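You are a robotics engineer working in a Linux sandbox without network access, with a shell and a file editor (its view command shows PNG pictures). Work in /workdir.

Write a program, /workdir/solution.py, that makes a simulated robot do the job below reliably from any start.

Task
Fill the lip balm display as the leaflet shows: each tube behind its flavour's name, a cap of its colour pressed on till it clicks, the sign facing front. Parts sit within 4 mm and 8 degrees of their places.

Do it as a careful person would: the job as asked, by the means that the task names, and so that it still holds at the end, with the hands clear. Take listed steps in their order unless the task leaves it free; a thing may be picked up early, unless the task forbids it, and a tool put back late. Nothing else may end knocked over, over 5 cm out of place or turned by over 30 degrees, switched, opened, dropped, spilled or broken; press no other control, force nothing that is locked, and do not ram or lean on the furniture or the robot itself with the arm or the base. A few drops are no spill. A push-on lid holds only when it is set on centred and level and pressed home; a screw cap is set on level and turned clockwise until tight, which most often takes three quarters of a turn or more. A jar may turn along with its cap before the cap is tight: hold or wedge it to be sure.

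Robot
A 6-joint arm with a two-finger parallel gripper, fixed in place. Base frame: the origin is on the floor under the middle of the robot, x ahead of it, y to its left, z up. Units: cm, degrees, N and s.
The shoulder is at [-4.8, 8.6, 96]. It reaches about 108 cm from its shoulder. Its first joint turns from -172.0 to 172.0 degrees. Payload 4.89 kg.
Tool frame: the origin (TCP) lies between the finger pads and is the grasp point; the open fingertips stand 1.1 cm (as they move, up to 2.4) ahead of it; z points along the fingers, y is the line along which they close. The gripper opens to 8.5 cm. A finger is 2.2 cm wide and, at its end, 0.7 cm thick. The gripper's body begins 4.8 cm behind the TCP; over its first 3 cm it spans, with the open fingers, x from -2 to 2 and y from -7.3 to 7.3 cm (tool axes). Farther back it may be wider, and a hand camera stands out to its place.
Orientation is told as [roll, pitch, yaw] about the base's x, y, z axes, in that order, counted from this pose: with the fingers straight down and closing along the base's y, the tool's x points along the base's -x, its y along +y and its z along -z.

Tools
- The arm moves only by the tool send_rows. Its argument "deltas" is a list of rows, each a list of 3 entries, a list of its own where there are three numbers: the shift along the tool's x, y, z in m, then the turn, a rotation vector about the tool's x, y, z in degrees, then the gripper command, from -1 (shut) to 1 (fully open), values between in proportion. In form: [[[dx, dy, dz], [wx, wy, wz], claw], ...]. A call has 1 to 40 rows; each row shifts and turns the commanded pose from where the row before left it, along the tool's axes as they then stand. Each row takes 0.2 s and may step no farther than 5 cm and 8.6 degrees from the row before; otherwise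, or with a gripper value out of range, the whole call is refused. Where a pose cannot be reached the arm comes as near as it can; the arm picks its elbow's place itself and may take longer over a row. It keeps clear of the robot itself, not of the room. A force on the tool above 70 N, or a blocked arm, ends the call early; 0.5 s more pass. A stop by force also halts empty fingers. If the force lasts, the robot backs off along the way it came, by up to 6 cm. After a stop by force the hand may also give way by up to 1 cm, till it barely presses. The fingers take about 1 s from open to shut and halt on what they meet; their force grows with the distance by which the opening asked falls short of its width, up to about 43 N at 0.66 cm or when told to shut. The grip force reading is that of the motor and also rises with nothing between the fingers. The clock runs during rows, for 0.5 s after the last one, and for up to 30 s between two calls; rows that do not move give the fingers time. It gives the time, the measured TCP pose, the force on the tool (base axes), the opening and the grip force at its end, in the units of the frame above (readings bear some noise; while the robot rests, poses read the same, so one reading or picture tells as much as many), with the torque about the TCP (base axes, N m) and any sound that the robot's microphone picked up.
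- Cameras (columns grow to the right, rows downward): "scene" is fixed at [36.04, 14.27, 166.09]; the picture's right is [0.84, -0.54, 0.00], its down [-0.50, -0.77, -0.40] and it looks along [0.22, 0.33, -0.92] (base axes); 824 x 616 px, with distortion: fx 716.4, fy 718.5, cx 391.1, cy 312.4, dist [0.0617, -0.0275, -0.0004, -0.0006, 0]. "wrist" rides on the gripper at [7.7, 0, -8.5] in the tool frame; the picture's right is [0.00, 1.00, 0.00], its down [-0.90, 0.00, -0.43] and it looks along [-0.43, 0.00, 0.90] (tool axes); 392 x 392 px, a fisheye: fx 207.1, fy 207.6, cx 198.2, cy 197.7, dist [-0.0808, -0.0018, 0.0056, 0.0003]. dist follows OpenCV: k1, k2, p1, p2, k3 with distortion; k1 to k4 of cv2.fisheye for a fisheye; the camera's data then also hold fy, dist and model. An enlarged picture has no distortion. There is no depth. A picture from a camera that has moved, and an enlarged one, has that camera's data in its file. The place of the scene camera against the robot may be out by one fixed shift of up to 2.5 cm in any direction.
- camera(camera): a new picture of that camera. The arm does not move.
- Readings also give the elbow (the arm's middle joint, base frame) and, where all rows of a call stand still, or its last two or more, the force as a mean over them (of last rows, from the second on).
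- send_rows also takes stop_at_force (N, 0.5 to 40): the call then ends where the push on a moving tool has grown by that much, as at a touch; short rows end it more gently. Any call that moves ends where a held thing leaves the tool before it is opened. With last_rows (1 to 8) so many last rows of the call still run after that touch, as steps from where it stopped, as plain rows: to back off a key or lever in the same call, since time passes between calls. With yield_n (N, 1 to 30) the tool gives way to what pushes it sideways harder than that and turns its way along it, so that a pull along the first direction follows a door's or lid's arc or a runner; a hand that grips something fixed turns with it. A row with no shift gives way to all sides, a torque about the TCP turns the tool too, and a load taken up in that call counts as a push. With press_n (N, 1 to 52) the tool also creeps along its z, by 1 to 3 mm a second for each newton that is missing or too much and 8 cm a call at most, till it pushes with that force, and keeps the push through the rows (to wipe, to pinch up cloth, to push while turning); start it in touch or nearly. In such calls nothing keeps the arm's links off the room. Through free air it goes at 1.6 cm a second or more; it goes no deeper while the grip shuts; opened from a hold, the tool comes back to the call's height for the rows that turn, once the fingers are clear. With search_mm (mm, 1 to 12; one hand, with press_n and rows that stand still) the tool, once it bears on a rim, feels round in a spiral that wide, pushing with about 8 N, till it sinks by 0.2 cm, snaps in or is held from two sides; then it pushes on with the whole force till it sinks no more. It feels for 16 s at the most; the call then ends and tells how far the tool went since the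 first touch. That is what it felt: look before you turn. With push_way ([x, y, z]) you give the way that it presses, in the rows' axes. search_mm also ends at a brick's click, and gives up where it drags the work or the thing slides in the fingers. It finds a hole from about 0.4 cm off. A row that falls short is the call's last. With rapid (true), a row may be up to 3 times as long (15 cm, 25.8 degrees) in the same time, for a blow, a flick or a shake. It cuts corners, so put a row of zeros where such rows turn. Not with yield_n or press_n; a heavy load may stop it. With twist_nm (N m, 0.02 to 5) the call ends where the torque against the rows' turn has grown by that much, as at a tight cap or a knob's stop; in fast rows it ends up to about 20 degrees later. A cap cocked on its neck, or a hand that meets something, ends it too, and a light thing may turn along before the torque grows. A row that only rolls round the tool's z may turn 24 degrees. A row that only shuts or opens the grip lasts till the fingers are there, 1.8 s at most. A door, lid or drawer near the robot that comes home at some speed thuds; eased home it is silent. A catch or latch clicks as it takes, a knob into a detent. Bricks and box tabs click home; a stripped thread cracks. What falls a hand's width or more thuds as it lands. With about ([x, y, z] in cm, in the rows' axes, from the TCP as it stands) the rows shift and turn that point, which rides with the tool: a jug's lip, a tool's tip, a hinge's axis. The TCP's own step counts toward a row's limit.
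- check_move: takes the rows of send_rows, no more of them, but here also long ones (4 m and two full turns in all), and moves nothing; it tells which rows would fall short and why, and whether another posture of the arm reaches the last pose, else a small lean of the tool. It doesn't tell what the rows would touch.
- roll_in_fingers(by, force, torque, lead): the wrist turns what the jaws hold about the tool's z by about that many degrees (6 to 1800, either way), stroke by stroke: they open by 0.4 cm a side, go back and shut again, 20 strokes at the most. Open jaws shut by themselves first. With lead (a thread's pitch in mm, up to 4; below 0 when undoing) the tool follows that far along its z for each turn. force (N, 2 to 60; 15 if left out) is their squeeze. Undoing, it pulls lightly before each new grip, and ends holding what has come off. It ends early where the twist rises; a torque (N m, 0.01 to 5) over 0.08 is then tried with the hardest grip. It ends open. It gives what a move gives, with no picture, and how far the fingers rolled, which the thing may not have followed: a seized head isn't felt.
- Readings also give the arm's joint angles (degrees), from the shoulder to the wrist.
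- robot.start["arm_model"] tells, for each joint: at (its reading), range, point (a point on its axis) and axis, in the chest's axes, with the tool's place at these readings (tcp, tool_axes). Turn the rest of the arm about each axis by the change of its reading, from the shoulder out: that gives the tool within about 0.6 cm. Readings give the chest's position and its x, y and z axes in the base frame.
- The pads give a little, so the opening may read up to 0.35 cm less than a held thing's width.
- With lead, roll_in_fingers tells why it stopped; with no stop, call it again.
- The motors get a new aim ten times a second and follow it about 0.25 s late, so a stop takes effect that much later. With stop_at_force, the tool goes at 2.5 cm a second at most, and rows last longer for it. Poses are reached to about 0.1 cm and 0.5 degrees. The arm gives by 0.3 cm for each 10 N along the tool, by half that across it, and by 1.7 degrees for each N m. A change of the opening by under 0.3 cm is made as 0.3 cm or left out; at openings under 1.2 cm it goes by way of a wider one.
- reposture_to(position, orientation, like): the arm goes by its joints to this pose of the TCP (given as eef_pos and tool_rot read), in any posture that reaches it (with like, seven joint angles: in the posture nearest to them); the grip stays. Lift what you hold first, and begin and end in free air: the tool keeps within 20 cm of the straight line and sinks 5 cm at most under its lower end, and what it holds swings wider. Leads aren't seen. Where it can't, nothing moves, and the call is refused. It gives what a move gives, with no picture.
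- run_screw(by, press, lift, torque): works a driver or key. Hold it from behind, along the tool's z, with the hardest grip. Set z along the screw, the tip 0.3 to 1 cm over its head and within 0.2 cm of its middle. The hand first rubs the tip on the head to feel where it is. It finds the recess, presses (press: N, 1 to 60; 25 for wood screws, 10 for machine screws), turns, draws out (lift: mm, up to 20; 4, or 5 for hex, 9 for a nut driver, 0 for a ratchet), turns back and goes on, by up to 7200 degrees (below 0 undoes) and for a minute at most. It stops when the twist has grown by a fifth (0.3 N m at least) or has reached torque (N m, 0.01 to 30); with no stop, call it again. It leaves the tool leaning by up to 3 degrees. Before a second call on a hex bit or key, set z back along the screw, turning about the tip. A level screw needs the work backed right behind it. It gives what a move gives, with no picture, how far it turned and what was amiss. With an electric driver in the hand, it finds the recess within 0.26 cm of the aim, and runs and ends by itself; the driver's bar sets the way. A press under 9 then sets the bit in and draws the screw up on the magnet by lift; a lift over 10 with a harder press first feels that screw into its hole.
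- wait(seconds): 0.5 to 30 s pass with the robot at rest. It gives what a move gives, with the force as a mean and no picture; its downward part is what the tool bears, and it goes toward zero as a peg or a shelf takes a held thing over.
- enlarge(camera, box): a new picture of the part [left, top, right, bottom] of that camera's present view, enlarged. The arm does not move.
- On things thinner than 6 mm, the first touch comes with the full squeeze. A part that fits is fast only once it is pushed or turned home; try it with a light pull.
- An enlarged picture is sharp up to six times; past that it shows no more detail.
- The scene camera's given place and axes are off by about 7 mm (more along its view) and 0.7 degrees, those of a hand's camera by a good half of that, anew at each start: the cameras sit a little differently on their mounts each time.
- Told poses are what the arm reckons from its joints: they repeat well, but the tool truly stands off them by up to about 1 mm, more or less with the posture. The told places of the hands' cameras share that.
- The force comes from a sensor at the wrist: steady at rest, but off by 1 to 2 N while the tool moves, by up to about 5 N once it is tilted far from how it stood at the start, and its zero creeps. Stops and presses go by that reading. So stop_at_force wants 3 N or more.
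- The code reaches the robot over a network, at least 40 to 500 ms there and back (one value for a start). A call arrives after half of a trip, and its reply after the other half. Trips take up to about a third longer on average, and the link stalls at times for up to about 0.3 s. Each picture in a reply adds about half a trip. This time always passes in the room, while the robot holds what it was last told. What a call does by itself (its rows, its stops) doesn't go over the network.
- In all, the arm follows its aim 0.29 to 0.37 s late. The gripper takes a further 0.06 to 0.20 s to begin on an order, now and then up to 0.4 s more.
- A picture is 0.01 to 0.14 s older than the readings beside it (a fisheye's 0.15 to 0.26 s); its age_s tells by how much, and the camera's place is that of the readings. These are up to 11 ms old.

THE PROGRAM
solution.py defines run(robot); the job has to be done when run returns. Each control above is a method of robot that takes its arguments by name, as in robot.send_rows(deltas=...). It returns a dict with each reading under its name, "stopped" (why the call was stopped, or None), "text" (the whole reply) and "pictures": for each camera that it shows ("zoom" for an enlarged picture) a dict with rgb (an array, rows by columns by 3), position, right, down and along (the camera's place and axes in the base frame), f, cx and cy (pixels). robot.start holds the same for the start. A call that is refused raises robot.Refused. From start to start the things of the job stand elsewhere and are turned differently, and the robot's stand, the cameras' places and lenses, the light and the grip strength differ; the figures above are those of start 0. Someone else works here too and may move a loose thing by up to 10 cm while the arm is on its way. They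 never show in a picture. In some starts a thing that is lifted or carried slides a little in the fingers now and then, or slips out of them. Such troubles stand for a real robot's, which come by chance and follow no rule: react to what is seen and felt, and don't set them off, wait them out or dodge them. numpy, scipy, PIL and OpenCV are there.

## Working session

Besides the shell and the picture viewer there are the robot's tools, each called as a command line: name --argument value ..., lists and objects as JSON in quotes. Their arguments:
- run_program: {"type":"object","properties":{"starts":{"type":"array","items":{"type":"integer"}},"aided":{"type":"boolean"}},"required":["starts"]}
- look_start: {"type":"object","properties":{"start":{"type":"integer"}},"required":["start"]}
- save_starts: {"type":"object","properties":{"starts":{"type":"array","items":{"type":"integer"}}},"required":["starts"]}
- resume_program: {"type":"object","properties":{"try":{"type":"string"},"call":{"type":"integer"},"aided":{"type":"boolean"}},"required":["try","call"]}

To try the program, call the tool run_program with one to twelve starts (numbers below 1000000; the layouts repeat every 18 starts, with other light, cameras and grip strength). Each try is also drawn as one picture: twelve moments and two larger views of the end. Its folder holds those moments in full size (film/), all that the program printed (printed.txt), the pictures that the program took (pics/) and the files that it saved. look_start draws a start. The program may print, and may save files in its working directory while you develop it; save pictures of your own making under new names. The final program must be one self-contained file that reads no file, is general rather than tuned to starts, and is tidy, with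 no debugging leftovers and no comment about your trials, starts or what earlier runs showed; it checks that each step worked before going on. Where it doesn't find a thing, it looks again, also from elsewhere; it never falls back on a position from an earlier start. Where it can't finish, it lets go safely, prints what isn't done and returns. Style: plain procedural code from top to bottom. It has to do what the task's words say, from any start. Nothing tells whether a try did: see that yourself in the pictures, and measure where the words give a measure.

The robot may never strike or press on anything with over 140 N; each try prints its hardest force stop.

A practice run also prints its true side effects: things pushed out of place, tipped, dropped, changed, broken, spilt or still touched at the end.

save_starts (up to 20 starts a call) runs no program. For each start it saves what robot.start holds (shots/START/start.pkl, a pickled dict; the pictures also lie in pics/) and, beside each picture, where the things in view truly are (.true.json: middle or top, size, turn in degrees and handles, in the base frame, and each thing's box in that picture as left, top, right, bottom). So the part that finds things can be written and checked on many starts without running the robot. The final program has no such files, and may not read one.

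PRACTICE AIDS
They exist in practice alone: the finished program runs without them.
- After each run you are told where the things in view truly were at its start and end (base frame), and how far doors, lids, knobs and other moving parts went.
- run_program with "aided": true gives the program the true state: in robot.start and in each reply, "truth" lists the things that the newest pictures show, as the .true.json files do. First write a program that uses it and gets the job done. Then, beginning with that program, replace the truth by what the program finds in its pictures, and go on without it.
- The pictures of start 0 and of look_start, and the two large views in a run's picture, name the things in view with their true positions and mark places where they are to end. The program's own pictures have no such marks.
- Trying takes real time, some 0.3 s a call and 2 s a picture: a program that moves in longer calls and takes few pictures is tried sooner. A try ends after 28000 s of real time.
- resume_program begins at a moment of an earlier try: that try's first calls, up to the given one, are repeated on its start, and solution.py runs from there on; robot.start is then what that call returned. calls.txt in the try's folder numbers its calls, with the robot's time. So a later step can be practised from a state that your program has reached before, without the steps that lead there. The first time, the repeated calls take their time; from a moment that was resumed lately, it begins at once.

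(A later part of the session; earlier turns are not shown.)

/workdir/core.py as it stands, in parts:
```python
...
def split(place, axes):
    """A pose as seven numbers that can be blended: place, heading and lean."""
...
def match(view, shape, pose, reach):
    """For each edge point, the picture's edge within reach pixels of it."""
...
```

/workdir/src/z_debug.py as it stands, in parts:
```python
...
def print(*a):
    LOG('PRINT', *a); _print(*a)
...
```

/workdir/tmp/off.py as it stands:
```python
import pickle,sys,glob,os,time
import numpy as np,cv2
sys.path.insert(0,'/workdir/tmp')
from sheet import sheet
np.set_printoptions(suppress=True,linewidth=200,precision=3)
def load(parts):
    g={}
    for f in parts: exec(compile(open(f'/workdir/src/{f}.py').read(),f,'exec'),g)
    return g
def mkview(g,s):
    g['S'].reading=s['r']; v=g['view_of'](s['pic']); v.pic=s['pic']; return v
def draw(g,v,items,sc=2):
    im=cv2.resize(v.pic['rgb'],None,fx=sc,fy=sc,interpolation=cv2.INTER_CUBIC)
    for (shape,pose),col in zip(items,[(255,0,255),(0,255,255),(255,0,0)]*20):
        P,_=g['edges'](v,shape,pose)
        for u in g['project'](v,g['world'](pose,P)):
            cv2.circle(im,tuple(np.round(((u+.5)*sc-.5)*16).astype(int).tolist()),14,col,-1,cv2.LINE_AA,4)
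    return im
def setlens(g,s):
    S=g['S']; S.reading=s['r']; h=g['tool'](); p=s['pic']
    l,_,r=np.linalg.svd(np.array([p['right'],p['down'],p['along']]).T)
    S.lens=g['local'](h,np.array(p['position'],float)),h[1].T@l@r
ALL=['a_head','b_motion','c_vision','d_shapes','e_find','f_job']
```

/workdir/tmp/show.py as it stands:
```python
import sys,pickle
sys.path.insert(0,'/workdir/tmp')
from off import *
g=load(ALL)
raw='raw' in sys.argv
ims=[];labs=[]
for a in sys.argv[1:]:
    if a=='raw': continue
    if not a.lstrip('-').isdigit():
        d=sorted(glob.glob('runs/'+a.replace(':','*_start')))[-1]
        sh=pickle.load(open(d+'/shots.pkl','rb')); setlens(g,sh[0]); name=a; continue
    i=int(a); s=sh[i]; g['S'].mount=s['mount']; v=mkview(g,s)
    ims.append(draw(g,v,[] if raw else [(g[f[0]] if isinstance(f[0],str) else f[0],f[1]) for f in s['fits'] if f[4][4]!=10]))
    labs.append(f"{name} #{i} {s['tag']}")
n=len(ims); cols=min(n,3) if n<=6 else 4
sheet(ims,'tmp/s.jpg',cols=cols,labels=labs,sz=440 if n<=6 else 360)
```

run_program --starts '[108,109,110,111,112,113,114,116,119,122,123,125]' --aided true

```text
start 108: the program ran to its end; ended at 861 s after 527 calls; force stops 0; side effects: none; picture: runs/013_start108/film.png
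truly, at the start (base frame, cm): lip balm display middle [65.9, 40.5, 78.2], turned -64.0 degrees; mint lip balm middle [61.0, 61.4, 77.6], turned -81.0 degrees; mint lip balm middle [57.2, 56.1, 77.6], turned -31.0 degrees; mint lip balm middle [64.8, 66.7, 77.6], turned 19.0 degrees; rose lip balm middle [55.7, 65.2, 77.6], turned -81.0 degrees; rose lip balm middle [61.8, 56.9, 77.6], turned -31.0 degrees; rose lip balm middle [65.5, 62.1, 77.6], turned 19.0 degrees; honey lip balm middle [56.5, 60.6, 77.6], turned -81.0 degrees; honey lip balm middle [60.3, 65.9, 77.6], turned -31.0 degrees; honey lip balm middle [66.3, 57.6, 77.6], turned 19.0 degrees; display sign middle [74.5, 18.3, 78.0], turned -99.0 degrees; green cap middle [53.2, 15.7, 75.3], turned -102.0 degrees; green cap middle [59.0, 22.9, 75.3], turned -102.0 degrees; green cap middle [62.1, 18.0, 75.3], turned -102.0 degrees; pink cap middle [54.1, 19.7, 75.3], turned -102.0 degrees; pink cap middle [63.0, 22.0, 75.3], turned -102.0 degrees
truly, at the end (base frame, cm): lip balm display middle [65.9, 40.5, 78.2], turned -64.0 degrees; mint lip balm middle [62.4, 44.3, 79.7], turned -106.0 degrees; mint lip balm middle [66.3, 46.3, 80.9], turned -59.0 degrees; mint lip balm middle [58.4, 42.3, 78.5], turned -10.0 degrees; rose lip balm middle [64.6, 39.8, 79.7], turned -100.0 degrees; rose lip balm middle [68.5, 41.8, 80.9], turned -59.0 degrees; rose lip balm middle [60.6, 37.9, 78.5], turned 2.0 degrees; honey lip balm middle [70.7, 37.2, 80.9], turned -109.0 degrees; honey lip balm middle [62.8, 33.4, 78.5], turned -45.0 degrees; honey lip balm middle [66.8, 35.3, 79.7], turned -9.0 degrees; display sign middle [71.9, 43.3, 84.4], turned -64.0 degrees; green cap middle [66.3, 46.3, 83.6],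 turned -89.0 degrees; green cap middle [62.4, 44.3, 82.4], turned -88.0 degrees; green cap middle [58.4, 42.3, 81.2], turned -86.0 degrees; pink cap middle [68.5, 41.8, 83.6], turned -92.0 degrees; pink cap middle [64.6, 39.8, 82.4], turned -130.0 degrees
rose cap: the rose cap is no longer where it was
real 443 cpu 34

start 109: the program ran to its end; ended at 864 s after 530 calls; force stops 0; side effects: none; picture: runs/013_start109/film.png
truly, at the start (base frame, cm): lip balm display middle [66.5, 33.8, 78.2], turned -89.0 degrees; mint lip balm middle [65.6, 53.0, 77.6], turned -89.0 degrees; mint lip balm middle [61.0, 48.4, 77.6], turned -39.0 degrees; mint lip balm middle [70.1, 57.7, 77.6], turned 11.0 degrees; rose lip balm middle [60.9, 57.6, 77.6], turned -89.0 degrees; rose lip balm middle [65.6, 48.4, 77.6], turned -39.0 degrees; rose lip balm middle [70.2, 53.1, 77.6], turned 11.0 degrees; honey lip balm middle [61.0, 53.0, 77.6], turned -89.0 degrees; honey lip balm middle [65.5, 57.6, 77.6], turned -39.0 degrees; honey lip balm middle [70.2, 48.5, 77.6], turned 11.0 degrees; display sign middle [68.1, 12.8, 78.0], turned -109.0 degrees; green cap middle [43.5, 14.9, 75.3], turned -90.0 degrees; green cap middle [47.7, 23.1, 75.3], turned -90.0 degrees; green cap middle [51.8, 19.0, 75.3], turned -90.0 degrees; pink cap middle [43.5, 19.0, 75.3], turned -90.0 degrees; pink cap middle [51.8, 23.1, 75.3], turned -90.0 degrees
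truly, at the end (base frame, cm): lip balm display middle [66.5, 33.8, 78.2], turned -89.0 degrees; mint lip balm middle [64.9, 38.8, 79.7], turned -135.0 degrees; mint lip balm middle [69.3, 38.9, 80.9], turned -70.0 degrees; mint lip balm middle [60.5, 38.7, 78.5], turned -55.0 degrees; rose lip balm middle [65.0, 33.8, 79.7], turned -121.0 degrees; rose lip balm middle [69.5, 33.9, 80.9], turned -84.0 degrees; rose lip balm middle [60.6, 33.6, 78.5], turned -20.0 degrees; honey lip balm middle [69.6, 28.8, 80.9], turned -134.0 degrees; honey lip balm middle [60.8, 28.7, 78.5], turned -70.0 degrees; honey lip balm middle [65.1, 28.7, 79.7], turned 10.0 degrees; display sign middle [73.1, 34.0, 84.4], turned -89.0 degrees; green cap middle [69.3, 38.9, 83.6], turned -135.0 degrees; green cap middle [64.9, 38.8, 82.4], turned -121.0 degrees; green cap middle [60.5, 38.7, 81.2], turned -121.0 degrees; pink cap middle [65.0, 33.8, 82.4], turned -78.0 degrees; pink cap middle [60.6, 33.6, 81.2], turned -93.0 degrees
rose cap: the fingers missed a cap
real 426 cpu 31

start 110: the program ran to its end; ended at 881 s after 530 calls; force stops 0; side effects: none; picture: runs/013_start110/film.png
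truly, at the start (base frame, cm): lip balm display middle [70.6, 35.4, 78.2], turned -104.0 degrees; mint lip balm middle [70.1, 55.6, 77.6], turned -106.0 degrees; mint lip balm middle [64.4, 52.5, 77.6], turned -56.0 degrees; mint lip balm middle [75.8, 58.7, 77.6], turned -6.0 degrees; rose lip balm middle [67.0, 61.3, 77.6], turned -106.0 degrees; rose lip balm middle [68.8, 51.2, 77.6], turned -56.0 degrees; rose lip balm middle [74.5, 54.3, 77.6], turned -6.0 degrees; honey lip balm middle [65.7, 56.9, 77.6], turned -106.0 degrees; honey lip balm middle [71.4, 60.0, 77.6], turned -56.0 degrees; honey lip balm middle [73.2, 49.9, 77.6], turned -6.0 degrees; display sign middle [76.6, 15.1, 78.0], turned -121.0 degrees; green cap middle [53.5, 8.5, 75.3], turned -72.0 degrees; green cap middle [55.0, 17.6, 75.3], turned -72.0 degrees; green cap middle [60.2, 14.9, 75.3], turned -72.0 degrees; pink cap middle [52.3, 12.4, 75.3], turned -72.0 degrees; pink cap middle [58.9, 18.9, 75.3], turned -72.0 degrees
truly, at the end (base frame, cm): lip balm display middle [70.6, 35.4, 78.2], turned -104.0 degrees; mint lip balm middle [70.4, 40.7, 79.7], turned -151.0 degrees; mint lip balm middle [74.7, 39.6, 80.9], turned -101.0 degrees; mint lip balm middle [66.1, 41.8, 78.5], turned -82.0 degrees; rose lip balm middle [69.1, 35.8, 79.7], turned -151.0 degrees; rose lip balm middle [73.5, 34.8, 80.9], turned -101.0 degrees; rose lip balm middle [64.9, 36.8, 78.5], turned -50.0 degrees; honey lip balm middle [72.2, 29.9, 80.9], turned -150.0 degrees; honey lip balm middle [63.7, 32.0, 78.5], turned -99.0 degrees; honey lip balm middle [67.9, 31.0, 79.7], turned -51.0 degrees; display sign middle [77.1, 33.8, 84.4], turned -104.0 degrees; green cap middle [74.7, 39.6, 83.6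], turned -57.0 degrees; green cap middle [70.4, 40.7, 82.4], turned -27.0 degrees; green cap middle [66.1, 41.8, 81.2], turned -12.0 degrees; pink cap middle [73.5, 34.8, 83.6], turned -57.0 degrees; pink cap middle [69.1, 35.8, 82.4], turned -27.0 degrees
real 434 cpu 34

start 111: the program ran to its end; ended at 1085 s after 538 calls; force stops 0; side effects: none; picture: runs/013_start111/film.png
truly, at the start (base frame, cm): lip balm display middle [62.3, 34.6, 78.2], turned 174.0 degrees; mint lip balm middle [43.2, 48.2, 77.6], turned -89.0 degrees; mint lip balm middle [38.7, 43.5, 77.6], turned -39.0 degrees; mint lip balm middle [47.7, 52.9, 77.6], turned 11.0 degrees; rose lip balm middle [38.5, 52.7, 77.6], turned -89.0 degrees; rose lip balm middle [43.3, 43.6, 77.6], turned -39.0 degrees; rose lip balm middle [47.8, 48.3, 77.6], turned 11.0 degrees; honey lip balm middle [38.6, 48.1, 77.6], turned -89.0 degrees; honey lip balm middle [43.1, 52.8, 77.6], turned -39.0 degrees; honey lip balm middle [47.9, 43.7, 77.6], turned 11.0 degrees; display sign middle [64.8, 13.5, 78.0], turned -113.0 degrees; green cap middle [39.2, 12.2, 75.3], turned -103.0 degrees; green cap middle [45.0, 19.3, 75.3], turned -103.0 degrees; green cap middle [48.1, 14.4, 75.3], turned -103.0 degrees; pink cap middle [40.1, 16.2, 75.3], turned -103.0 degrees; pink cap middle [49.1, 18.4, 75.3], turned -103.0 degrees
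truly, at the end (base frame, cm): lip balm display middle [62.3, 34.6, 78.2], turned 174.0 degrees; mint lip balm middle [67.4, 35.6, 79.7], turned -42.0 degrees; mint lip balm middle [67.0, 31.3, 80.9], turned -175.0 degrees; mint lip balm middle [67.8, 40.0, 78.5], turned 82.0 degrees; rose lip balm middle [62.4, 36.1, 79.7], turned -47.0 degrees; rose lip balm middle [62.0, 31.8, 80.9], turned -142.0 degrees; rose lip balm middle [62.9, 40.5, 78.5], turned 56.0 degrees; honey lip balm middle [57.1, 32.3, 80.9], turned 107.0 degrees; honey lip balm middle [57.9, 40.9, 78.5], turned 5.0 degrees; honey lip balm middle [57.4, 36.6, 79.7], turned 56.0 degrees; display sign middle [61.5, 28.0, 84.4], turned 174.0 degrees; green cap middle [67.0, 31.3, 83.6], turned 25.0 degrees; green cap middle [67.4, 35.6, 82.4], turned -80.0 degrees; green cap middle [67.8, 40.0, 81.2], turned -114.0 degrees; pink cap middle [62.0, 31.8, 83.6], turned -29.0 degrees; pink cap middle [62.9, 40.5, 81.2], turned -72.0 degrees
honey cap: the honey cap is no longer where it was
real 488 cpu 30

start 112: the program ran to its end; ended at 973 s after 534 calls; force stops 0; side effects: none; picture: runs/013_start112/film.png
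truly, at the start (base frame, cm): lip balm display middle [76.1, 49.5, 78.2], turned -83.0 degrees; mint lip balm middle [67.3, 67.5, 77.6], turned -92.0 degrees; mint lip balm middle [62.6, 63.1, 77.6], turned -42.0 degrees; mint lip balm middle [72.1, 72.0, 77.6], turned 8.0 degrees; rose lip balm middle [62.9, 72.3, 77.6], turned -92.0 degrees; rose lip balm middle [67.2, 62.9, 77.6], turned -42.0 degrees; rose lip balm middle [71.9, 67.4, 77.6], turned 8.0 degrees; honey lip balm middle [62.7, 67.7, 77.6], turned -92.0 degrees; honey lip balm middle [67.5, 72.1, 77.6], turned -42.0 degrees; honey lip balm middle [71.8, 62.8, 77.6], turned 8.0 degrees; display sign middle [77.9, 30.4, 78.0], turned -106.0 degrees; green cap middle [54.6, 24.9, 75.3], turned -82.0 degrees; green cap middle [57.6, 33.7, 75.3], turned -82.0 degrees; green cap middle [62.2, 30.1, 75.3], turned -82.0 degrees; pink cap middle [54.0, 29.0, 75.3], turned -82.0 degrees; pink cap middle [61.7, 34.2, 75.3], turned -82.0 degrees
truly, at the end (base frame, cm): lip balm display middle [76.1, 49.5, 78.2], turned -83.0 degrees; mint lip balm middle [74.1, 54.3, 79.7], turned -121.0 degrees; mint lip balm middle [78.4, 54.8, 80.9], turned -71.0 degrees; mint lip balm middle [69.7, 53.8, 78.5], turned -50.0 degrees; rose lip balm middle [74.6, 49.3, 79.7], turned -135.0 degrees; rose lip balm middle [79.0, 49.8, 80.9], turned -71.0 degrees; rose lip balm middle [70.3, 48.8, 78.5], turned -26.0 degrees; honey lip balm middle [79.6, 44.8, 80.9], turned -124.0 degrees; honey lip balm middle [70.8, 43.8, 78.5], turned -75.0 degrees; honey lip balm middle [75.2, 44.3, 79.7], turned -20.0 degrees; display sign middle [82.6, 50.1, 84.4], turned -83.0 degrees; green cap middle [78.4, 54.8, 83.6], turned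 -125.0 degrees; green cap middle [74.1, 54.3, 82.4], turned -95.0 degrees; green cap middle [69.7, 53.8, 81.2], turned -77.0 degrees; pink cap middle [79.0, 49.8, 83.6], turned -126.0 degrees; pink cap middle [74.6, 49.3, 82.4], turned -110.0 degrees
rose cap: the rose cap is no longer where it was
real 451 cpu 32

start 113: the program ran to its end; ended at 150 s after 89 calls; force stops 0; side effects: balm display is still touched; picture: runs/013_start113/film.png
truly, at the start (base frame, cm): lip balm display middle [65.8, 41.1, 78.2], turned -105.0 degrees; mint lip balm middle [66.9, 61.4, 77.6], turned -84.0 degrees; mint lip balm middle [62.8, 56.4, 77.6], turned -34.0 degrees; mint lip balm middle [71.0, 66.5, 77.6], turned 16.0 degrees; rose lip balm middle [61.8, 65.5, 77.6], turned -84.0 degrees; rose lip balm middle [67.4, 56.9, 77.6], turned -34.0 degrees; rose lip balm middle [71.5, 61.9, 77.6], turned 16.0 degrees; honey lip balm middle [62.3, 60.9, 77.6], turned -84.0 degrees; honey lip balm middle [66.4, 66.0, 77.6], turned -34.0 degrees; honey lip balm middle [72.0, 57.4, 77.6], turned 16.0 degrees; display sign middle [73.2, 16.5, 78.0], turned -105.0 degrees; green cap middle [49.4, 14.9, 75.3], turned -95.0 degrees; green cap middle [54.2, 22.8, 75.3], turned -95.0 degrees; green cap middle [58.0, 18.3, 75.3], turned -95.0 degrees; pink cap middle [49.7, 19.0, 75.3], turned -95.0 degrees; pink cap middle [58.3, 22.4, 75.3], turned -95.0 degrees
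truly, at the end (base frame, cm): lip balm display middle [65.8, 41.1, 78.2], turned -105.0 degrees; mint lip balm middle [66.9, 61.4, 77.6], turned -84.0 degrees; mint lip balm middle [62.8, 56.4, 77.6], turned -34.0 degrees; mint lip balm middle [71.0, 66.5, 77.6], turned 16.0 degrees; rose lip balm middle [61.8, 65.5, 77.6], turned -84.0 degrees; rose lip balm middle [67.4, 56.9, 77.6], turned -34.0 degrees; rose lip balm middle [71.5, 61.9, 77.6], turned 16.0 degrees; honey lip balm middle [62.3, 60.9, 77.6], turned -84.0 degrees; honey lip balm middle [66.4, 66.0, 77.6], turned -34.0 degrees; honey lip balm middle [72.0, 57.4, 77.6], turned 16.0 degrees; display sign middle [73.2, 16.5, 78.0], turned -105.0 degrees; green cap middle [49.4, 14.9, 75.3], turned -95.0 degrees; green cap middle [54.2, 22.8, 75.3], turned -95.0 degrees; green cap middle [58.0, 18.3, 75.3], turned -95.0 degrees; pink cap middle [49.7, 19.0, 75.3], turned -95.0 degrees; pink cap middle [58.3, 22.4, 75.3], turned -95.0 degrees
display sign: the fingers met something on the way to a sign
display sign: the fingers met something on the way to a sign
display sign: the fingers met something on the way to a sign
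display sign: the fingers met something on the way to a sign
display sign: the fingers met something on the way to a sign
display sign: the fingers met something on the way to a sign
not seated sign [0.  6.6 6.9]
real 95 cpu 20

start 114: the program ran to its end; ended at 940 s after 519 calls; force stops 0; side effects: none; picture: runs/013_start114/film.png
truly, at the start (base frame, cm): lip balm display middle [64.3, 40.9, 78.2], turned -110.0 degrees; mint lip balm middle [59.3, 60.3, 77.6], turned -93.0 degrees; mint lip balm middle [54.5, 56.0, 77.6], turned -43.0 degrees; mint lip balm middle [64.1, 64.7, 77.6], turned 7.0 degrees; rose lip balm middle [55.0, 65.2, 77.6], turned -93.0 degrees; rose lip balm middle [59.1, 55.8, 77.6], turned -43.0 degrees; rose lip balm middle [63.9, 60.1, 77.6], turned 7.0 degrees; honey lip balm middle [54.7, 60.6, 77.6], turned -93.0 degrees; honey lip balm middle [59.6, 64.9, 77.6], turned -43.0 degrees; honey lip balm middle [63.7, 55.5, 77.6], turned 7.0 degrees; display sign middle [66.1, 19.1, 78.0], turned -86.0 degrees; green cap middle [45.7, 16.6, 75.3], turned -102.0 degrees; green cap middle [51.4, 23.8, 75.3], turned -102.0 degrees; green cap middle [54.6, 18.9, 75.3], turned -102.0 degrees; pink cap middle [46.5, 20.6, 75.3], turned -102.0 degrees; pink cap middle [55.5, 23.0, 75.3], turned -102.0 degrees
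truly, at the end (base frame, cm): lip balm display middle [64.3, 40.9, 78.2], turned -110.0 degrees; mint lip balm middle [64.6, 46.1, 79.7], turned -149.0 degrees; mint lip balm middle [68.7, 44.7, 80.9], turned -104.0 degrees; mint lip balm middle [60.5, 47.7, 78.5], turned -57.0 degrees; rose lip balm middle [62.9, 41.5, 79.7], turned -156.0 degrees; rose lip balm middle [67.0, 39.9, 80.9], turned -100.0 degrees; rose lip balm middle [58.8, 43.0, 78.5], turned -55.0 degrees; honey lip balm middle [65.3, 35.2, 80.9], turned -155.0 degrees; honey lip balm middle [57.0, 38.3, 78.5], turned -104.0 degrees; honey lip balm middle [61.2, 36.8, 79.7], turned -54.0 degrees; display sign middle [70.5, 38.7, 84.4], turned -110.0 degrees; green cap middle [68.7, 44.7, 83.6], turned -172.0 degrees; green cap middle [64.6, 46.1, 82.4], turned -89.0 degrees; green cap middle [60.5, 47.7, 81.2], turned -130.0 degrees; pink cap middle [67.0, 39.9, 83.6], turned -134.0 degrees; pink cap middle [58.8, 43.0, 81.2], turned -86.0 degrees
rose cap: the rose cap is no longer where it was
real 457 cpu 37

start 116: the program ran to its end; ended at 900 s after 521 calls; force stops 0; side effects: none; picture: runs/013_start116/film.png
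truly, at the start (base frame, cm): lip balm display middle [72.0, 39.3, 78.2], turned -102.0 degrees; mint lip balm middle [64.7, 59.3, 77.6], turned -78.0 degrees; mint lip balm middle [61.2, 53.8, 77.6], turned -28.0 degrees; mint lip balm middle [68.2, 64.8, 77.6], turned 22.0 degrees; rose lip balm middle [59.2, 62.8, 77.6], turned -78.0 degrees; rose lip balm middle [65.7, 54.8, 77.6], turned -28.0 degrees; rose lip balm middle [69.2, 60.3, 77.6], turned 22.0 degrees; honey lip balm middle [60.2, 58.3, 77.6], turned -78.0 degrees; honey lip balm middle [63.7, 63.8, 77.6], turned -28.0 degrees; honey lip balm middle [70.2, 55.8, 77.6], turned 22.0 degrees; display sign middle [84.9, 16.9, 78.0], turned -118.0 degrees; green cap middle [64.5, 14.5, 75.3], turned -80.0 degrees; green cap middle [67.1, 23.4, 75.3], turned -80.0 degrees; green cap middle [71.9, 20.0, 75.3], turned -80.0 degrees; pink cap middle [63.7, 18.6, 75.3], turned -80.0 degrees; pink cap middle [71.1, 24.1, 75.3], turned -80.0 degrees
truly, at the end (base frame, cm): lip balm display middle [72.0, 39.3, 78.2], turned -102.0 degrees; mint lip balm middle [71.6, 44.5, 79.7], turned -124.0 degrees; mint lip balm middle [75.9, 43.6, 80.9], turned -56.0 degrees; mint lip balm middle [67.3, 45.4, 78.5], turned -3.0 degrees; rose lip balm middle [70.5, 39.6, 79.7], turned -134.0 degrees; rose lip balm middle [74.8, 38.7, 80.9], turned -60.0 degrees; rose lip balm middle [66.2, 40.6, 78.5], turned -25.0 degrees; honey lip balm middle [73.8, 33.8, 80.9], turned -106.0 degrees; honey lip balm middle [65.2, 35.6, 78.5], turned -68.0 degrees; honey lip balm middle [69.4, 34.8, 79.7], turned 11.0 degrees; display sign middle [78.4, 37.8, 84.4], turned -102.0 degrees; green cap middle [75.9, 43.6, 83.6],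 turned -35.0 degrees; green cap middle [71.6, 44.5, 82.4], turned -98.0 degrees; green cap middle [67.3, 45.4, 81.2], turned -81.0 degrees; pink cap middle [74.8, 38.7, 83.6], turned -170.0 degrees; pink cap middle [66.2, 40.6, 81.2], turned -50.0 degrees
rose cap: the rose cap is no longer where it was
real 447 cpu 31

start 119: the program ran to its end; ended at 853 s after 508 calls; force stops 0; side effects: none; picture: runs/013_start119/film.png
truly, at the start (base frame, cm): lip balm display middle [65.1, 45.6, 78.2], turned -92.0 degrees; mint lip balm middle [55.9, 64.9, 77.6], turned -81.0 degrees; mint lip balm middle [52.1, 59.6, 77.6], turned -31.0 degrees; mint lip balm middle [59.8, 70.1, 77.6], turned 19.0 degrees; rose lip balm middle [50.7, 68.7, 77.6], turned -81.0 degrees; rose lip balm middle [56.6, 60.3, 77.6], turned -31.0 degrees; rose lip balm middle [60.5, 65.5, 77.6], turned 19.0 degrees; honey lip balm middle [51.4, 64.2, 77.6], turned -81.0 degrees; honey lip balm middle [55.2, 69.4, 77.6], turned -31.0 degrees; honey lip balm middle [61.2, 61.0, 77.6], turned 19.0 degrees; display sign middle [67.0, 26.0, 78.0], turned -73.0 degrees; green cap middle [46.6, 23.6, 75.3], turned -106.0 degrees; green cap middle [52.9, 30.4, 75.3], turned -106.0 degrees; green cap middle [55.7, 25.3, 75.3], turned -106.0 degrees; pink cap middle [47.8, 27.6, 75.3], turned -106.0 degrees; pink cap middle [56.9, 29.3, 75.3], turned -106.0 degrees
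truly, at the end (base frame, cm): lip balm display middle [65.1, 45.6, 78.2], turned -92.0 degrees; mint lip balm middle [63.8, 50.7, 79.7], turned -139.0 degrees; mint lip balm middle [68.2, 50.5, 80.9], turned -91.0 degrees; mint lip balm middle [59.4, 50.9, 78.5], turned -40.0 degrees; rose lip balm middle [63.6, 45.7, 79.7], turned -124.0 degrees; rose lip balm middle [68.0, 45.5, 80.9], turned -91.0 degrees; rose lip balm middle [59.2, 45.9, 78.5], turned -24.0 degrees; honey lip balm middle [67.8, 40.5, 80.9], turned -140.0 degrees; honey lip balm middle [59.0, 40.8, 78.5], turned -74.0 degrees; honey lip balm middle [63.4, 40.7, 79.7], turned -40.0 degrees; display sign middle [71.6, 45.4, 84.4], turned -92.0 degrees; green cap middle [68.2, 50.5, 83.6], turned -135.0 degrees; green cap middle [59.4, 50.9, 81.2], turned -82.0 degrees; green cap middle [63.8, 50.7, 82.4], turned -105.0 degrees; pink cap middle [68.0, 45.5, 83.6], turned -135.0 degrees; pink cap middle [59.2, 45.9, 81.2], turned -84.0 degrees
real 408 cpu 30

start 122: the program ran to its end; ended at 915 s after 521 calls; force stops 0; side effects: none; picture: runs/013_start122/film.png
truly, at the start (base frame, cm): lip balm display middle [76.9, 34.7, 78.2], turned 78.0 degrees; mint lip balm middle [59.9, 54.9, 77.6], turned -111.0 degrees; mint lip balm middle [54.0, 52.2, 77.6], turned -61.0 degrees; mint lip balm middle [65.8, 57.6, 77.6], turned -11.0 degrees; rose lip balm middle [57.2, 60.8, 77.6], turned -111.0 degrees; rose lip balm middle [58.3, 50.6, 77.6], turned -61.0 degrees; rose lip balm middle [64.2, 53.3, 77.6], turned -11.0 degrees; honey lip balm middle [55.6, 56.5, 77.6], turned -111.0 degrees; honey lip balm middle [61.5, 59.2, 77.6], turned -61.0 degrees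; honey lip balm middle [62.6, 49.0, 77.6], turned -11.0 degrees; display sign middle [80.1, 15.4, 78.0], turned -109.0 degrees; green cap middle [55.2, 9.9, 75.3], turned -85.0 degrees; green cap middle [58.6, 18.4, 75.3], turned -85.0 degrees; green cap middle [63.1, 14.7, 75.3], turned -85.0 degrees; pink cap middle [54.8, 14.0, 75.3], turned -85.0 degrees; pink cap middle [62.7, 18.8, 75.3], turned -85.0 degrees
truly, at the end (base frame, cm): lip balm display middle [76.9, 34.7, 78.2], turned 78.0 degrees; mint lip balm middle [77.4, 29.5, 79.7], turned 175.0 degrees; mint lip balm middle [73.1, 30.4, 80.9], turned 90.0 degrees; mint lip balm middle [81.7, 28.6, 78.5], turned -41.0 degrees; rose lip balm middle [82.7, 33.5, 78.5], turned -142.0 degrees; rose lip balm middle [74.1, 35.3, 80.9], turned 90.0 degrees; rose lip balm middle [78.4, 34.4, 79.7], turned -56.0 degrees; honey lip balm middle [79.4, 39.3, 79.7], turned -158.0 degrees; honey lip balm middle [83.7, 38.4, 78.5], turned -107.0 degrees; honey lip balm middle [75.1, 40.2, 80.9], turned 124.0 degrees; display sign middle [70.4, 35.9, 84.4], turned 78.0 degrees; green cap middle [73.1, 30.4, 83.6], turned -55.0 degrees; green cap middle [77.4, 29.5, 82.4], turned -115.0 degrees; green cap middle [81.7, 28.6, 81.2], turned -25.0 degrees; pink cap middle [74.1, 35.3, 83.6], turned -55.0 degrees; pink cap middle [82.7, 33.5, 81.2], turned -48.0 degrees
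honey cap: the honey cap is no longer where it was
real 436 cpu 30

start 123: the program ran to its end; ended at 967 s after 510 calls; force stops 0; side effects: none; picture: runs/013_start123/film.png
truly, at the start (base frame, cm): lip balm display middle [67.1, 40.9, 78.2], turned -67.0 degrees; mint lip balm middle [64.4, 61.4, 77.6], turned -86.0 degrees; mint lip balm middle [60.1, 56.5, 77.6], turned -36.0 degrees; mint lip balm middle [68.7, 66.2, 77.6], turned 14.0 degrees; rose lip balm middle [59.5, 65.7, 77.6], turned -86.0 degrees; rose lip balm middle [64.7, 56.8, 77.6], turned -36.0 degrees; rose lip balm middle [69.0, 61.6, 77.6], turned 14.0 degrees; honey lip balm middle [59.8, 61.1, 77.6], turned -86.0 degrees; honey lip balm middle [64.1, 65.9, 77.6], turned -36.0 degrees; honey lip balm middle [69.3, 57.1, 77.6], turned 14.0 degrees; display sign middle [79.4, 17.0, 78.0], turned -102.0 degrees; green cap middle [59.7, 13.1, 75.3], turned -78.0 degrees; green cap middle [62.1, 22.0, 75.3], turned -78.0 degrees; green cap middle [66.9, 18.8, 75.3], turned -78.0 degrees; pink cap middle [58.8, 17.1, 75.3], turned -78.0 degrees; pink cap middle [66.1, 22.9, 75.3], turned -78.0 degrees
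truly, at the end (base frame, cm): lip balm display middle [67.1, 40.9, 78.2], turned -67.0 degrees; mint lip balm middle [63.7, 45.0, 79.7], turned -116.0 degrees; mint lip balm middle [67.8, 46.7, 80.9], turned -65.0 degrees; mint lip balm middle [59.6, 43.2, 78.5], turned -1.0 degrees; rose lip balm middle [61.7, 38.6, 78.5], turned -100.0 degrees; rose lip balm middle [69.7, 42.1, 80.9], turned -66.0 degrees; rose lip balm middle [65.6, 40.4, 79.7], turned -16.0 degrees; honey lip balm middle [71.7, 37.5, 80.9], turned -116.0 degrees; honey lip balm middle [63.5, 34.0, 78.5], turned -50.0 degrees; honey lip balm middle [67.6, 35.7, 79.7], turned -17.0 degrees; display sign middle [73.2, 43.5, 84.4], turned -67.0 degrees; green cap middle [67.8, 46.7, 83.6], turned -107.0 degrees; green cap middle [63.7, 45.0, 82.4], turned -108.0 degrees; green cap middle [59.6, 43.2, 81.2], turned -17.0 degrees; pink cap middle [69.7, 42.1, 83.6], turned -108.0 degrees; pink cap middle [61.7, 38.6, 81.2], turned -60.0 degrees
rose tube: the rose tube is no longer where it was
real 453 cpu 31

start 125: the program ran to its end; ended at 831 s after 518 calls; force stops 0; side effects: none; picture: runs/013_start125/film.png
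truly, at the start (base frame, cm): lip balm display middle [69.6, 31.1, 78.2], turned -98.0 degrees; mint lip balm middle [76.0, 50.2, 77.6], turned -82.0 degrees; mint lip balm middle [72.2, 44.9, 77.6], turned -32.0 degrees; mint lip balm middle [79.9, 55.4, 77.6], turned 18.0 degrees; rose lip balm middle [70.8, 54.0, 77.6], turned -82.0 degrees; rose lip balm middle [76.7, 45.6, 77.6], turned -32.0 degrees; rose lip balm middle [80.6, 50.8, 77.6], turned 18.0 degrees; honey lip balm middle [71.5, 49.5, 77.6], turned -82.0 degrees; honey lip balm middle [75.4, 54.7, 77.6], turned -32.0 degrees; honey lip balm middle [81.3, 46.3, 77.6], turned 18.0 degrees; display sign middle [73.4, 9.2, 78.0], turned -84.0 degrees; green cap middle [56.6, 4.5, 75.3], turned -87.0 degrees; green cap middle [60.2, 13.0, 75.3], turned -87.0 degrees; green cap middle [64.6, 9.2, 75.3], turned -87.0 degrees; pink cap middle [56.4, 8.7, 75.3], turned -87.0 degrees; pink cap middle [64.4, 13.3, 75.3], turned -87.0 degrees
truly, at the end (base frame, cm): lip balm display middle [69.6, 31.1, 78.2], turned -98.0 degrees; mint lip balm middle [68.8, 36.2, 79.7], turned -99.0 degrees; mint lip balm middle [73.1, 35.6, 80.9], turned -63.0 degrees; mint lip balm middle [64.4, 36.9, 78.5], turned -13.0 degrees; rose lip balm middle [68.0, 31.3, 79.7], turned -129.0 degrees; rose lip balm middle [72.4, 30.7, 80.9], turned -47.0 degrees; rose lip balm middle [63.7, 31.9, 78.5], turned -15.0 degrees; honey lip balm middle [71.8, 25.7, 80.9], turned -110.0 degrees; honey lip balm middle [67.4, 26.3, 79.7], turned -63.0 degrees; honey lip balm middle [63.0, 26.9, 78.5], turned -8.0 degrees; display sign middle [76.1, 30.1, 84.4], turned -98.0 degrees; green cap middle [73.1, 35.6, 83.6], turned -62.0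 degrees; green cap middle [68.8, 36.2, 82.4], turned -122.0 degrees; green cap middle [64.4, 36.9, 81.2], turned -30.0 degrees; pink cap middle [72.4, 30.7, 83.6], turned -60.0 degrees; pink cap middle [63.7, 31.9, 81.2], turned -80.0 degrees
real 409 cpu 30
```

```bash
cd /workdir; sed -n 1,24p runs/013_start113/log.txt | cut -c1-150; for k in 108 109 111 123; do echo "-- $k"; grep -B3 -A3 PRINT runs/013_start$k/log.txt | cut -c1-150; done; grep -h '!!' runs/013_*/log.txt | head
```

```text
3   #2 locate_display ? like 0.87 at [65.95, 41.3, 72.52] d [-0.13, -0.04, 0.19] rot [0.0, 0.0, -0.7]
8   #3 calibrate DISPLAY like 0.86 at [66.19, 41.35, 72.56] d [-0.11, 0.21, 0.04] rot [0.0, 0.0, -0.1]
12   #4 calibrate DISPLAY like 0.85 at [65.68, 42.11, 72.81] d [-0.72, -0.47, 0.29] rot [0.0, 0.0, -0.0]
18   #5 calibrate DISPLAY like 0.77 at [66.42, 40.43, 72.8] d [0.72, 0.68, 0.29] rot [0.0, 0.0, -0.1]
21   #6 calibrate DISPLAY like 0.77 at [66.78, 41.6, 72.96] d [-0.51, 0.72, 0.44] rot [0.0, 0.0, -0.0]
24   #7 calibrate DISPLAY like 0.83 at [66.1, 41.08, 72.44] d [0.17, 0.2, -0.07] rot [0.0, 0.0, -0.1]
27   #8 centre_on_fingers ? like 0.89 at [58.26, 43.32, 90.44] d [-0.0, 0.02, 0.0] rot [0.0, 0.0, 0.0]
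27   mount [0.42, 0.02, -1.47, -0.23, -0.12, 0.13]
27 == sd7
32   #10 find_sign SIGN_IN_REST like 0.47 at [72.36, 39.23, 75.05] d [0.38, 0.21, 0.55] rot [0.0, 0.0, -0.9]
37   #11 pick_sign SIGN like 0.74 at [72.04, 39.43, 75.71] d [0.11, 0.36, 0.66] rot [0.0, 0.0, 0.0]
42   #12 pick_sign SIGN like 0.68 at [72.18, 39.49, 75.62] d [0.1, -0.12, -0.09] rot [0.0, 0.0, -0.1]
44   settle [0.04, 0.02, -0.06] [-0.12, -0.07, 0.15] stretch 69.08
47   sink 5.03 8 True z 84.85 foot  F [-0.4, 0.4, 1.3] open 2.76 
47 PRINT display sign: the fingers met something on the way to a sign
54   #14 find_sign SIGN_IN_REST like 0.49 at [72.35, 39.29, 74.98] d [0.4, 0.11, 0.48] rot [0.0, 0.0, -1.1]
59   #15 pick_sign SIGN like 0.72 at [72.12, 39.5, 75.43] d [0.14, 0.28, 0.45] rot [0.0, 0.0, 0.3]
64   #16 pick_sign SIGN like 0.62 at [72.2, 39.47, 75.54] d [-0.01, -0.09, 0.11] rot [0.0, 0.0, -0.2]
66   settle [0.0, 0.01, 0.04] [0.1, -0.03, -0.12] stretch 69.03
68   sink 4.93 8 True z 84.85 foot  F [-0.2, 0.1, 1.1] open 2.76 
68 PRINT display sign: the fingers met something on the way to a sign
76   #18 find_sign SIGN_IN_REST like 0.53 at [72.29, 39.24, 75.0] d [0.36, 0.25, 0.5] rot [0.0, 0.0, -1.8]
80   #19 pick_sign SIGN like 0.72 at [72.17, 39.54, 75.3] d [0.25, 0.19, 0.3] rot [0.0, 0.0, 0.9]
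86   #20 pick_sign SIGN like 0.6 at [72.21, 39.87, 75.22] d [0.33, 0.05, -0.09] rot [0.0, 0.0, -0.0]
-- 108
490 == cr-2
496   #82 parts m(62,18) r(61,14) r(63,22) h(55,24) h(58,19)
500   #83 pick_round CAP like 0.02 at [60.66, 14.64, 74.65] d [-0.5, 0.74, 0.18] rot [0.0, 0.0, 0.0]
500 PRINT rose cap: the rose cap is no longer where it was
505   #84 parts m(62,18) r(59,16) r(63,22) h(55,24) h(58,19)
509   #85 pick_round CAP like 0.74 at [63.06, 22.04, 74.38] d [0.06, 0.07, -0.08] rot [0.0, 0.0, 0.0]
511   settle [-0.04, 0.04, 0.06] [-0.01, -0.14, 0.02] stretch 50.48
-- 109
257   #53 pick_round CAP like 0.82 at [43.62, 19.05, 74.32] d [0.02, 0.04, -0.11] rot [0.0, 0.0, 0.0]
259   settle [-0.04, -0.07, 0.08] [-0.21, -0.08, -0.02] stretch 31.33
262   sink 3.74 8 False z 77.15 foot  F [-0.1, 0.1, 0.3] open 2.8 snap
267 PRINT rose cap: the fingers missed a cap
272   #54 parts m(48,23) m(52,19) r(43,16) r(52,15) r(52,23) h(44,23) h(48,15) h(48,19)
276   #55 pick_round CAP like 0.8 at [51.88, 14.9, 74.35] d [0.11, -0.03, -0.08] rot [0.0, 0.0, 0.0]
278   settle [0.05, -0.02, 0.03] [0.07, -0.07, -0.12] stretch 37.46
-- 111
387 == ch3
395   #57 parts m(45,19) m(48,14) r(47,10) r(49,18) h(43,11) h(44,15) h(41,20)
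401   #58 pick_round CAP like 0.01 at [43.81, 11.88, 74.7] d [0.74, 0.6, 0.35] rot [0.0, 0.0, 0.0]
401 PRINT honey cap: the honey cap is no longer where it was
408   #59 parts m(45,19) m(48,14) r(47,10) r(49,18) h(40,17) h(44,15) h(41,20)
413   #60 pick_round CAP like 0.76 at [41.02, 20.28, 74.29] d [0.03, 0.04, -0.06] rot [0.0, 0.0, 0.0]
418   settle [-0.02, 0.04, 0.04] [0.16, -0.37, -0.01] stretch 29.57
-- 123
427 == tr-2
433   #67 parts m(69,66) r(60,66) r(69,62) r(60,64) h(64,66) h(69,57)
439   #68 pick_round TUBE_HEAD like 0.42 at [59.78, 64.2, 74.37] d [-0.16, 0.22, -0.11] rot [0.0, 0.0, 0.0]
439 PRINT rose tube: the rose tube is no longer where it was
446   #69 parts m(69,66) r(60,66) r(69,62) h(64,66) h(70,57)
450   #70 pick_round TUBE_HEAD like 0.71 at [69.06, 61.71, 74.56] d [-0.16, 0.05, 0.07] rot [0.0, 0.0, 0.0]
452   settle [-0.0, -0.08, 0.02] [0.02, -0.14, 0.01] stretch 78.38
```

```bash
cd /workdir; python3 tmp/show.py 013:113 8 9 10 11 12 13 14 15
```

```text
(no output)
```

View /workdir/tmp/s.jpg

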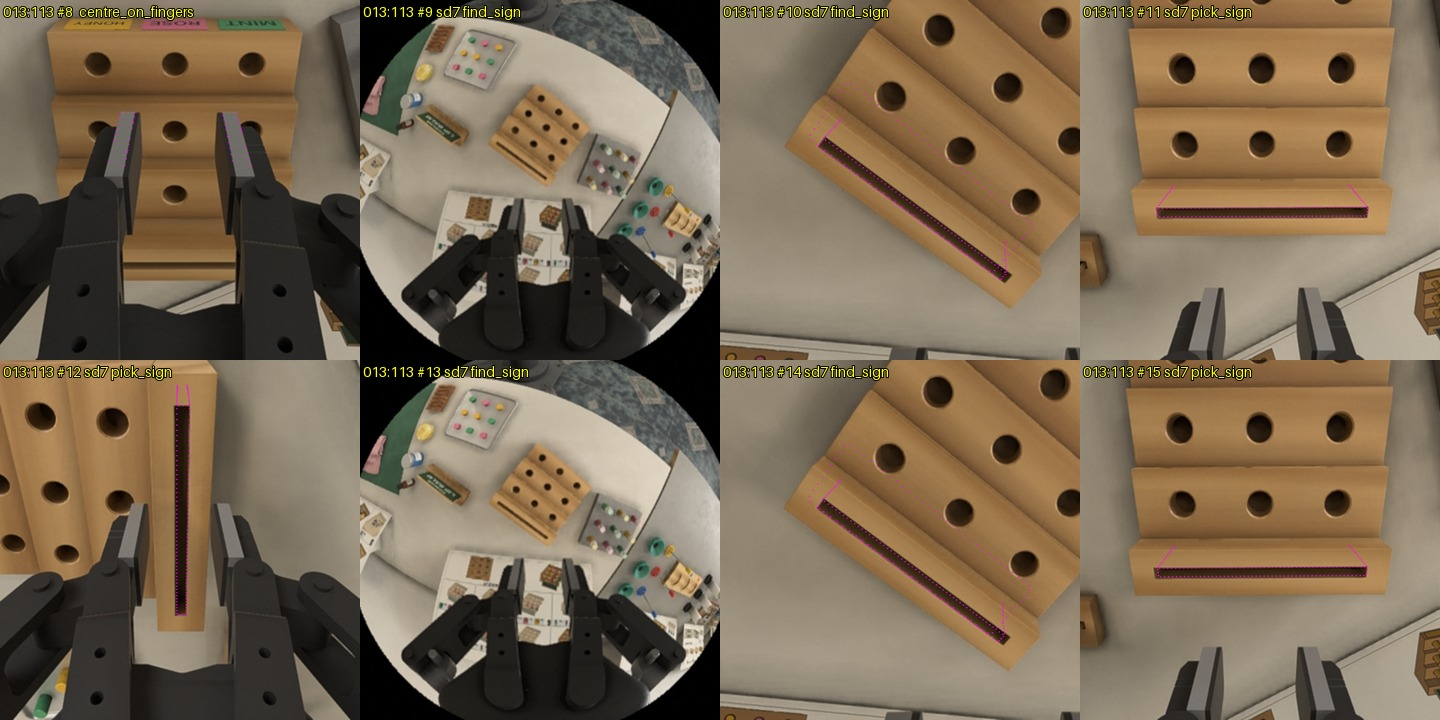

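```bash
cd /workdir; cat > tmp/stats.py <<'E'
import sys,glob,re,collections,numpy as np,ast
L=collections.defaultdict(list); ev=[]
for f in sorted(sum([glob.glob(f'/workdir/runs/{a}*/log.txt') for a in sys.argv[1:]],[])):
    k=f.split('start')[1].split('/')[0]; step=''; n=0; nsnap=0
    for l in open(f):
        m=re.match(r'\d+ == (\S+)',l)
        if m: step=m[1]; n=0
        m=re.match(r'\d+ +#(\d+) (\S+) (\S+) like (\S+) at \[.*?\] d (\[.*?\]) rot (\[.*?\])',l)
        if m: L[m[2]+' '+m[3]].append((float(m[4]),k,step,m[1],ast.literal_eval(m[5]),ast.literal_eval(m[6])))
        m=re.match(r'\d+ +sink (\S+) (\d+) (\w+) z',l)
        if m and m[2]=='4':
            n+=1
            if n>1: ev.append(f'{k} {step} try{n}')
        if m and m[2]=='9': ev.append(f'{k} {step} push9')
        if m and int(m[2])>15 and 'snap' not in l: ev.append(f'{k} {step} nosnap{m[2]}')
        if '!!' in l or 'PRINT' in l: ev.append(f'{k} {step} '+l.strip().replace('PRINT','')[:70])
for key,v in L.items():
    v.sort(key=lambda x:x[0]); a=np.array([x[0] for x in v]); d=np.abs(np.array([x[4] for x in v])); 
    print(f'{key:28s} n{len(v):4d} med {np.median(a):.2f} low',' '.join(f'{x[0]:.2f}({x[1]}#{x[3]})' for x in v[:3]),'dmax',d.max(0).tolist())
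print('; '.join(ev))
E
python3 tmp/stats.py 013_start10 013_start110 013_start111 013_start112 013_start114 013_start116 013_start119 013_start12
```

```text
locate_display ?             n 220 med 0.63 low 0.45(114#121) 0.46(110#99) 0.48(110#119) dmax [0.22, 0.27, 0.55]
calibrate DISPLAY            n  55 med 0.81 low 0.68(122#6) 0.72(110#6) 0.73(110#5) dmax [0.9, 0.82, 0.45]
centre_on_fingers ?          n  11 med 0.85 low 0.77(111#8) 0.77(123#8) 0.80(108#8) dmax [0.0, 0.05, 0.0]
find_sign SIGN_IN_REST       n  11 med 0.66 low 0.58(112#10) 0.59(123#10) 0.60(110#10) dmax [0.58, 0.73, 0.38]
pick_sign SIGN               n  22 med 0.85 low 0.74(114#12) 0.76(123#12) 0.77(125#12) dmax [0.26, 0.1, 0.17]
measure_entry ?              n  11 med 0.71 low 0.65(114#14) 0.66(111#14) 0.67(125#14) dmax [0.05, 0.05, 0.05]
seated SIGN                  n  11 med 0.79 low 0.75(110#15) 0.75(125#15) 0.76(112#15) dmax [0.2, 0.34, 0.14]
pick_round TUBE_HEAD         n 100 med 0.70 low 0.42(123#68) 0.55(112#91) 0.60(112#64) dmax [0.16, 0.22, 0.13]
measure_entry HOLE           n  99 med 0.77 low 0.62(112#30) 0.64(108#75) 0.65(114#105) dmax [0.09, 0.13, 0.02]
measure_held TUBE            n  99 med 0.65 low 0.58(110#37) 0.58(111#77) 0.58(114#37) dmax [0.07, 0.04, 0.06]
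seated TUBE_HEAD             n  99 med 0.78 low 0.62(111#103) 0.64(111#73) 0.64(111#78) dmax [0.12, 0.16, 0.19]
pick_round CAP               n 106 med 0.74 low 0.01(111#58) 0.02(108#83) 0.03(114#113) dmax [0.74, 0.74, 0.35]
measure_entry TUBE_HEAD      n 100 med 0.75 low 0.52(111#55) 0.53(111#50) 0.55(111#62) dmax [0.14, 0.37, 0.08]
measure_held CAP             n 100 med 0.62 low 0.22(109#62) 0.38(114#90) 0.39(114#122) dmax [0.08, 0.03, 0.06]
seated CAP                   n  99 med 0.64 low 0.49(114#86) 0.50(114#118) 0.51(112#114) dmax [0.2, 0.26, 0.27]
108 cr-2 500  rose cap: the rose cap is no longer where it was; 108 cr-6 try2; 109 cr3 267  rose cap: the fingers missed a cap; 111 ch3 401  honey cap: the honey cap is no longer where it was; 112 cr-2 562  rose cap: the rose cap is no longer where it was; 114 cr-6 842  rose cap: the rose cap is no longer where it was; 116 cr-6 806  rose cap: the rose cap is no longer where it was; 122 th3 push9; 122 ch-2 592  honey cap: the honey cap is no longer where it was; 123 tr-2 439  rose tube: the rose tube is no longer where it was
```

```bash
cd /workdir; grep -B4 -A7 "#62 measure_held" runs/013_start109/log.txt | cut -c1-160; grep -h " held " runs/013_*/log.txt | awk '{gsub(/[\[\],]/,""); if (($3>0.2||$3<-0.2||$7>1||$7<-1)) print}' | head; grep -A16 "== cr-6" runs/013_start108/log.txt | tail -12| cut -c1-140;  python3 tmp/show.py 013:109 62 63 013:114 90 013:111 55 013:123 67 013:114 121
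```

```text
331   sink 3.76 8 False z 77.08 foot  F [0.1, 0.7, -0.3] open 2.8 snap
336   took [43.65, 23.14, 74.32] head 16.21 tilt 0 open 1.53 32.9
340   #61 locate_display ? like 0.72 at [66.57, 33.77, 73.92] d [-0.01, -0.01, -0.03] rot [0.0, 0.0, 0.0]
341   #62 measure_entry TUBE_HEAD like 0.82 at [69.67, 28.8, 77.8] d [0.03, 0.09, 0.08] rot [-0.1, -0.0, -0.0]
341   #62 measure_held CAP like 0.22 at [69.6, 28.87, 87.19] d [0.05, 0.03, 0.03] rot [-0.0, 0.3, 0.0]
341   held [-0.06, 0.01, 2.54] [-0.1, 0.9, -0.1] []
341   entry ([69.67, 28.81, 84.0], [0.03, 0.09, 1.38]) 
354   settle [0.05, 0.01, -0.02] [0.0, -0.1, 0.28] stretch 60.08
359   sink 2.0 4 True z 85.1 foot [69.73, 28.82, 82.56] F [-0.4, 0.4, 0.9] open 1.53 
362   sink 1.6 26 True z 84.99 foot [69.77, 28.83, 82.45] F [-0.8, 0.5, 3.0] open 1.53 snap
366   #63 seated CAP like 0.68 at [69.74, 28.81, 82.59] d [0.02, 0.16, -0.03] rot [-0.1, -0.1, 0.0]
366   -> True
637   held 0.45 0.01 5.65 -0.1 -0.2 -0.0 ('mint lip balm' 0.3 -0.0 2.5 0)
118   held 0.4 -0.0 5.64 0.1 -0.0 -0.1 ('mint lip balm' 0.2 0.0 2.5 0)
398   held 0.34 0.0 5.65 0.0 0.1 0.1 ('mint lip balm' 0.1 -0.0 2.5 0)
444   held 0.39 -0.01 5.6 0.2 0.1 -0.2 ('rose lip balm' 0.2 -0.0 2.5 0)
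489   held 0.43 -0.01 5.55 0.3 0.1 -0.0 ('honey lip balm' 0.2 -0.0 2.4 0)
702   held 1.54 -0.02 5.67 0.2 0.1 0.0 ('mint lip balm' 0.5 0.1 2.7 0)
749   held 0.73 -0.0 5.59 0.1 0.2 0.2 ('rose lip balm' 0.2 0.0 2.5 0)
799   held 0.72 0.01 5.73 -0.2 0.3 -0.0 ('honey lip balm' 0.3 -0.0 2.6 0)
709   held 0.4 0.0 5.69 -0.1 -0.1 0.0 ('mint lip balm' 0.3 0.0 2.6 0)
611   held 0.38 0.02 5.66 -0.2 -0.1 0.0 ('mint lip balm' 0.2 -0.0 2.7 0)
776   took [58.96, 15.74, 74.32] head -48.74 tilt 0 open 1.57 30.3
782   #116 locate_display ? like 0.56 at [65.86, 40.41, 74.1] d [-0.01, 0.01, 0.03] rot [0.0, 0.0, 0.1]
783   #117 measure_entry TUBE_HEAD like 0.74 at [60.63, 37.86, 75.56] d [-0.04, 0.08, 0.06] rot [0.1, -0.1, 0.0]
783   #117 measure_held CAP like 0.56 at [60.56, 37.81, 85.01] d [0.02, 0.0, -0.04] rot [0.0, 0.3, -0.0]
783   held [-0.07, 0.0, 2.78] [-0.2, 0.2, -0.1] []
783   entry ([60.62, 37.86, 81.76], [-0.04, 0.07, 1.36]) 
788   settle [-0.03, 0.02, 0.02] [-0.05, 0.1, 0.01] stretch 56.45
791   sink 2.0 4 True z 84.31 foot [60.59, 37.89, 81.53] F [0.3, -0.2, 0.6] open 1.57 
793   #118 measure_entry TUBE_HEAD like 0.74 at [60.63, 37.86, 75.54] d [-0.04, 0.08, 0.04] rot [0.1, -0.1, -0.0]
793   #118 measure_held CAP like 0.58 at [60.56, 37.75, 85.08] d [-0.0, 0.0, 0.0] rot [-0.0, 0.0, 0.0]
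793   held [-0.06, 0.0, 2.78] [-0.2, 0.2, -0.1] []
793   entry ([60.62, 37.86, 81.74], [-0.04, 0.07, 1.34]) 
```

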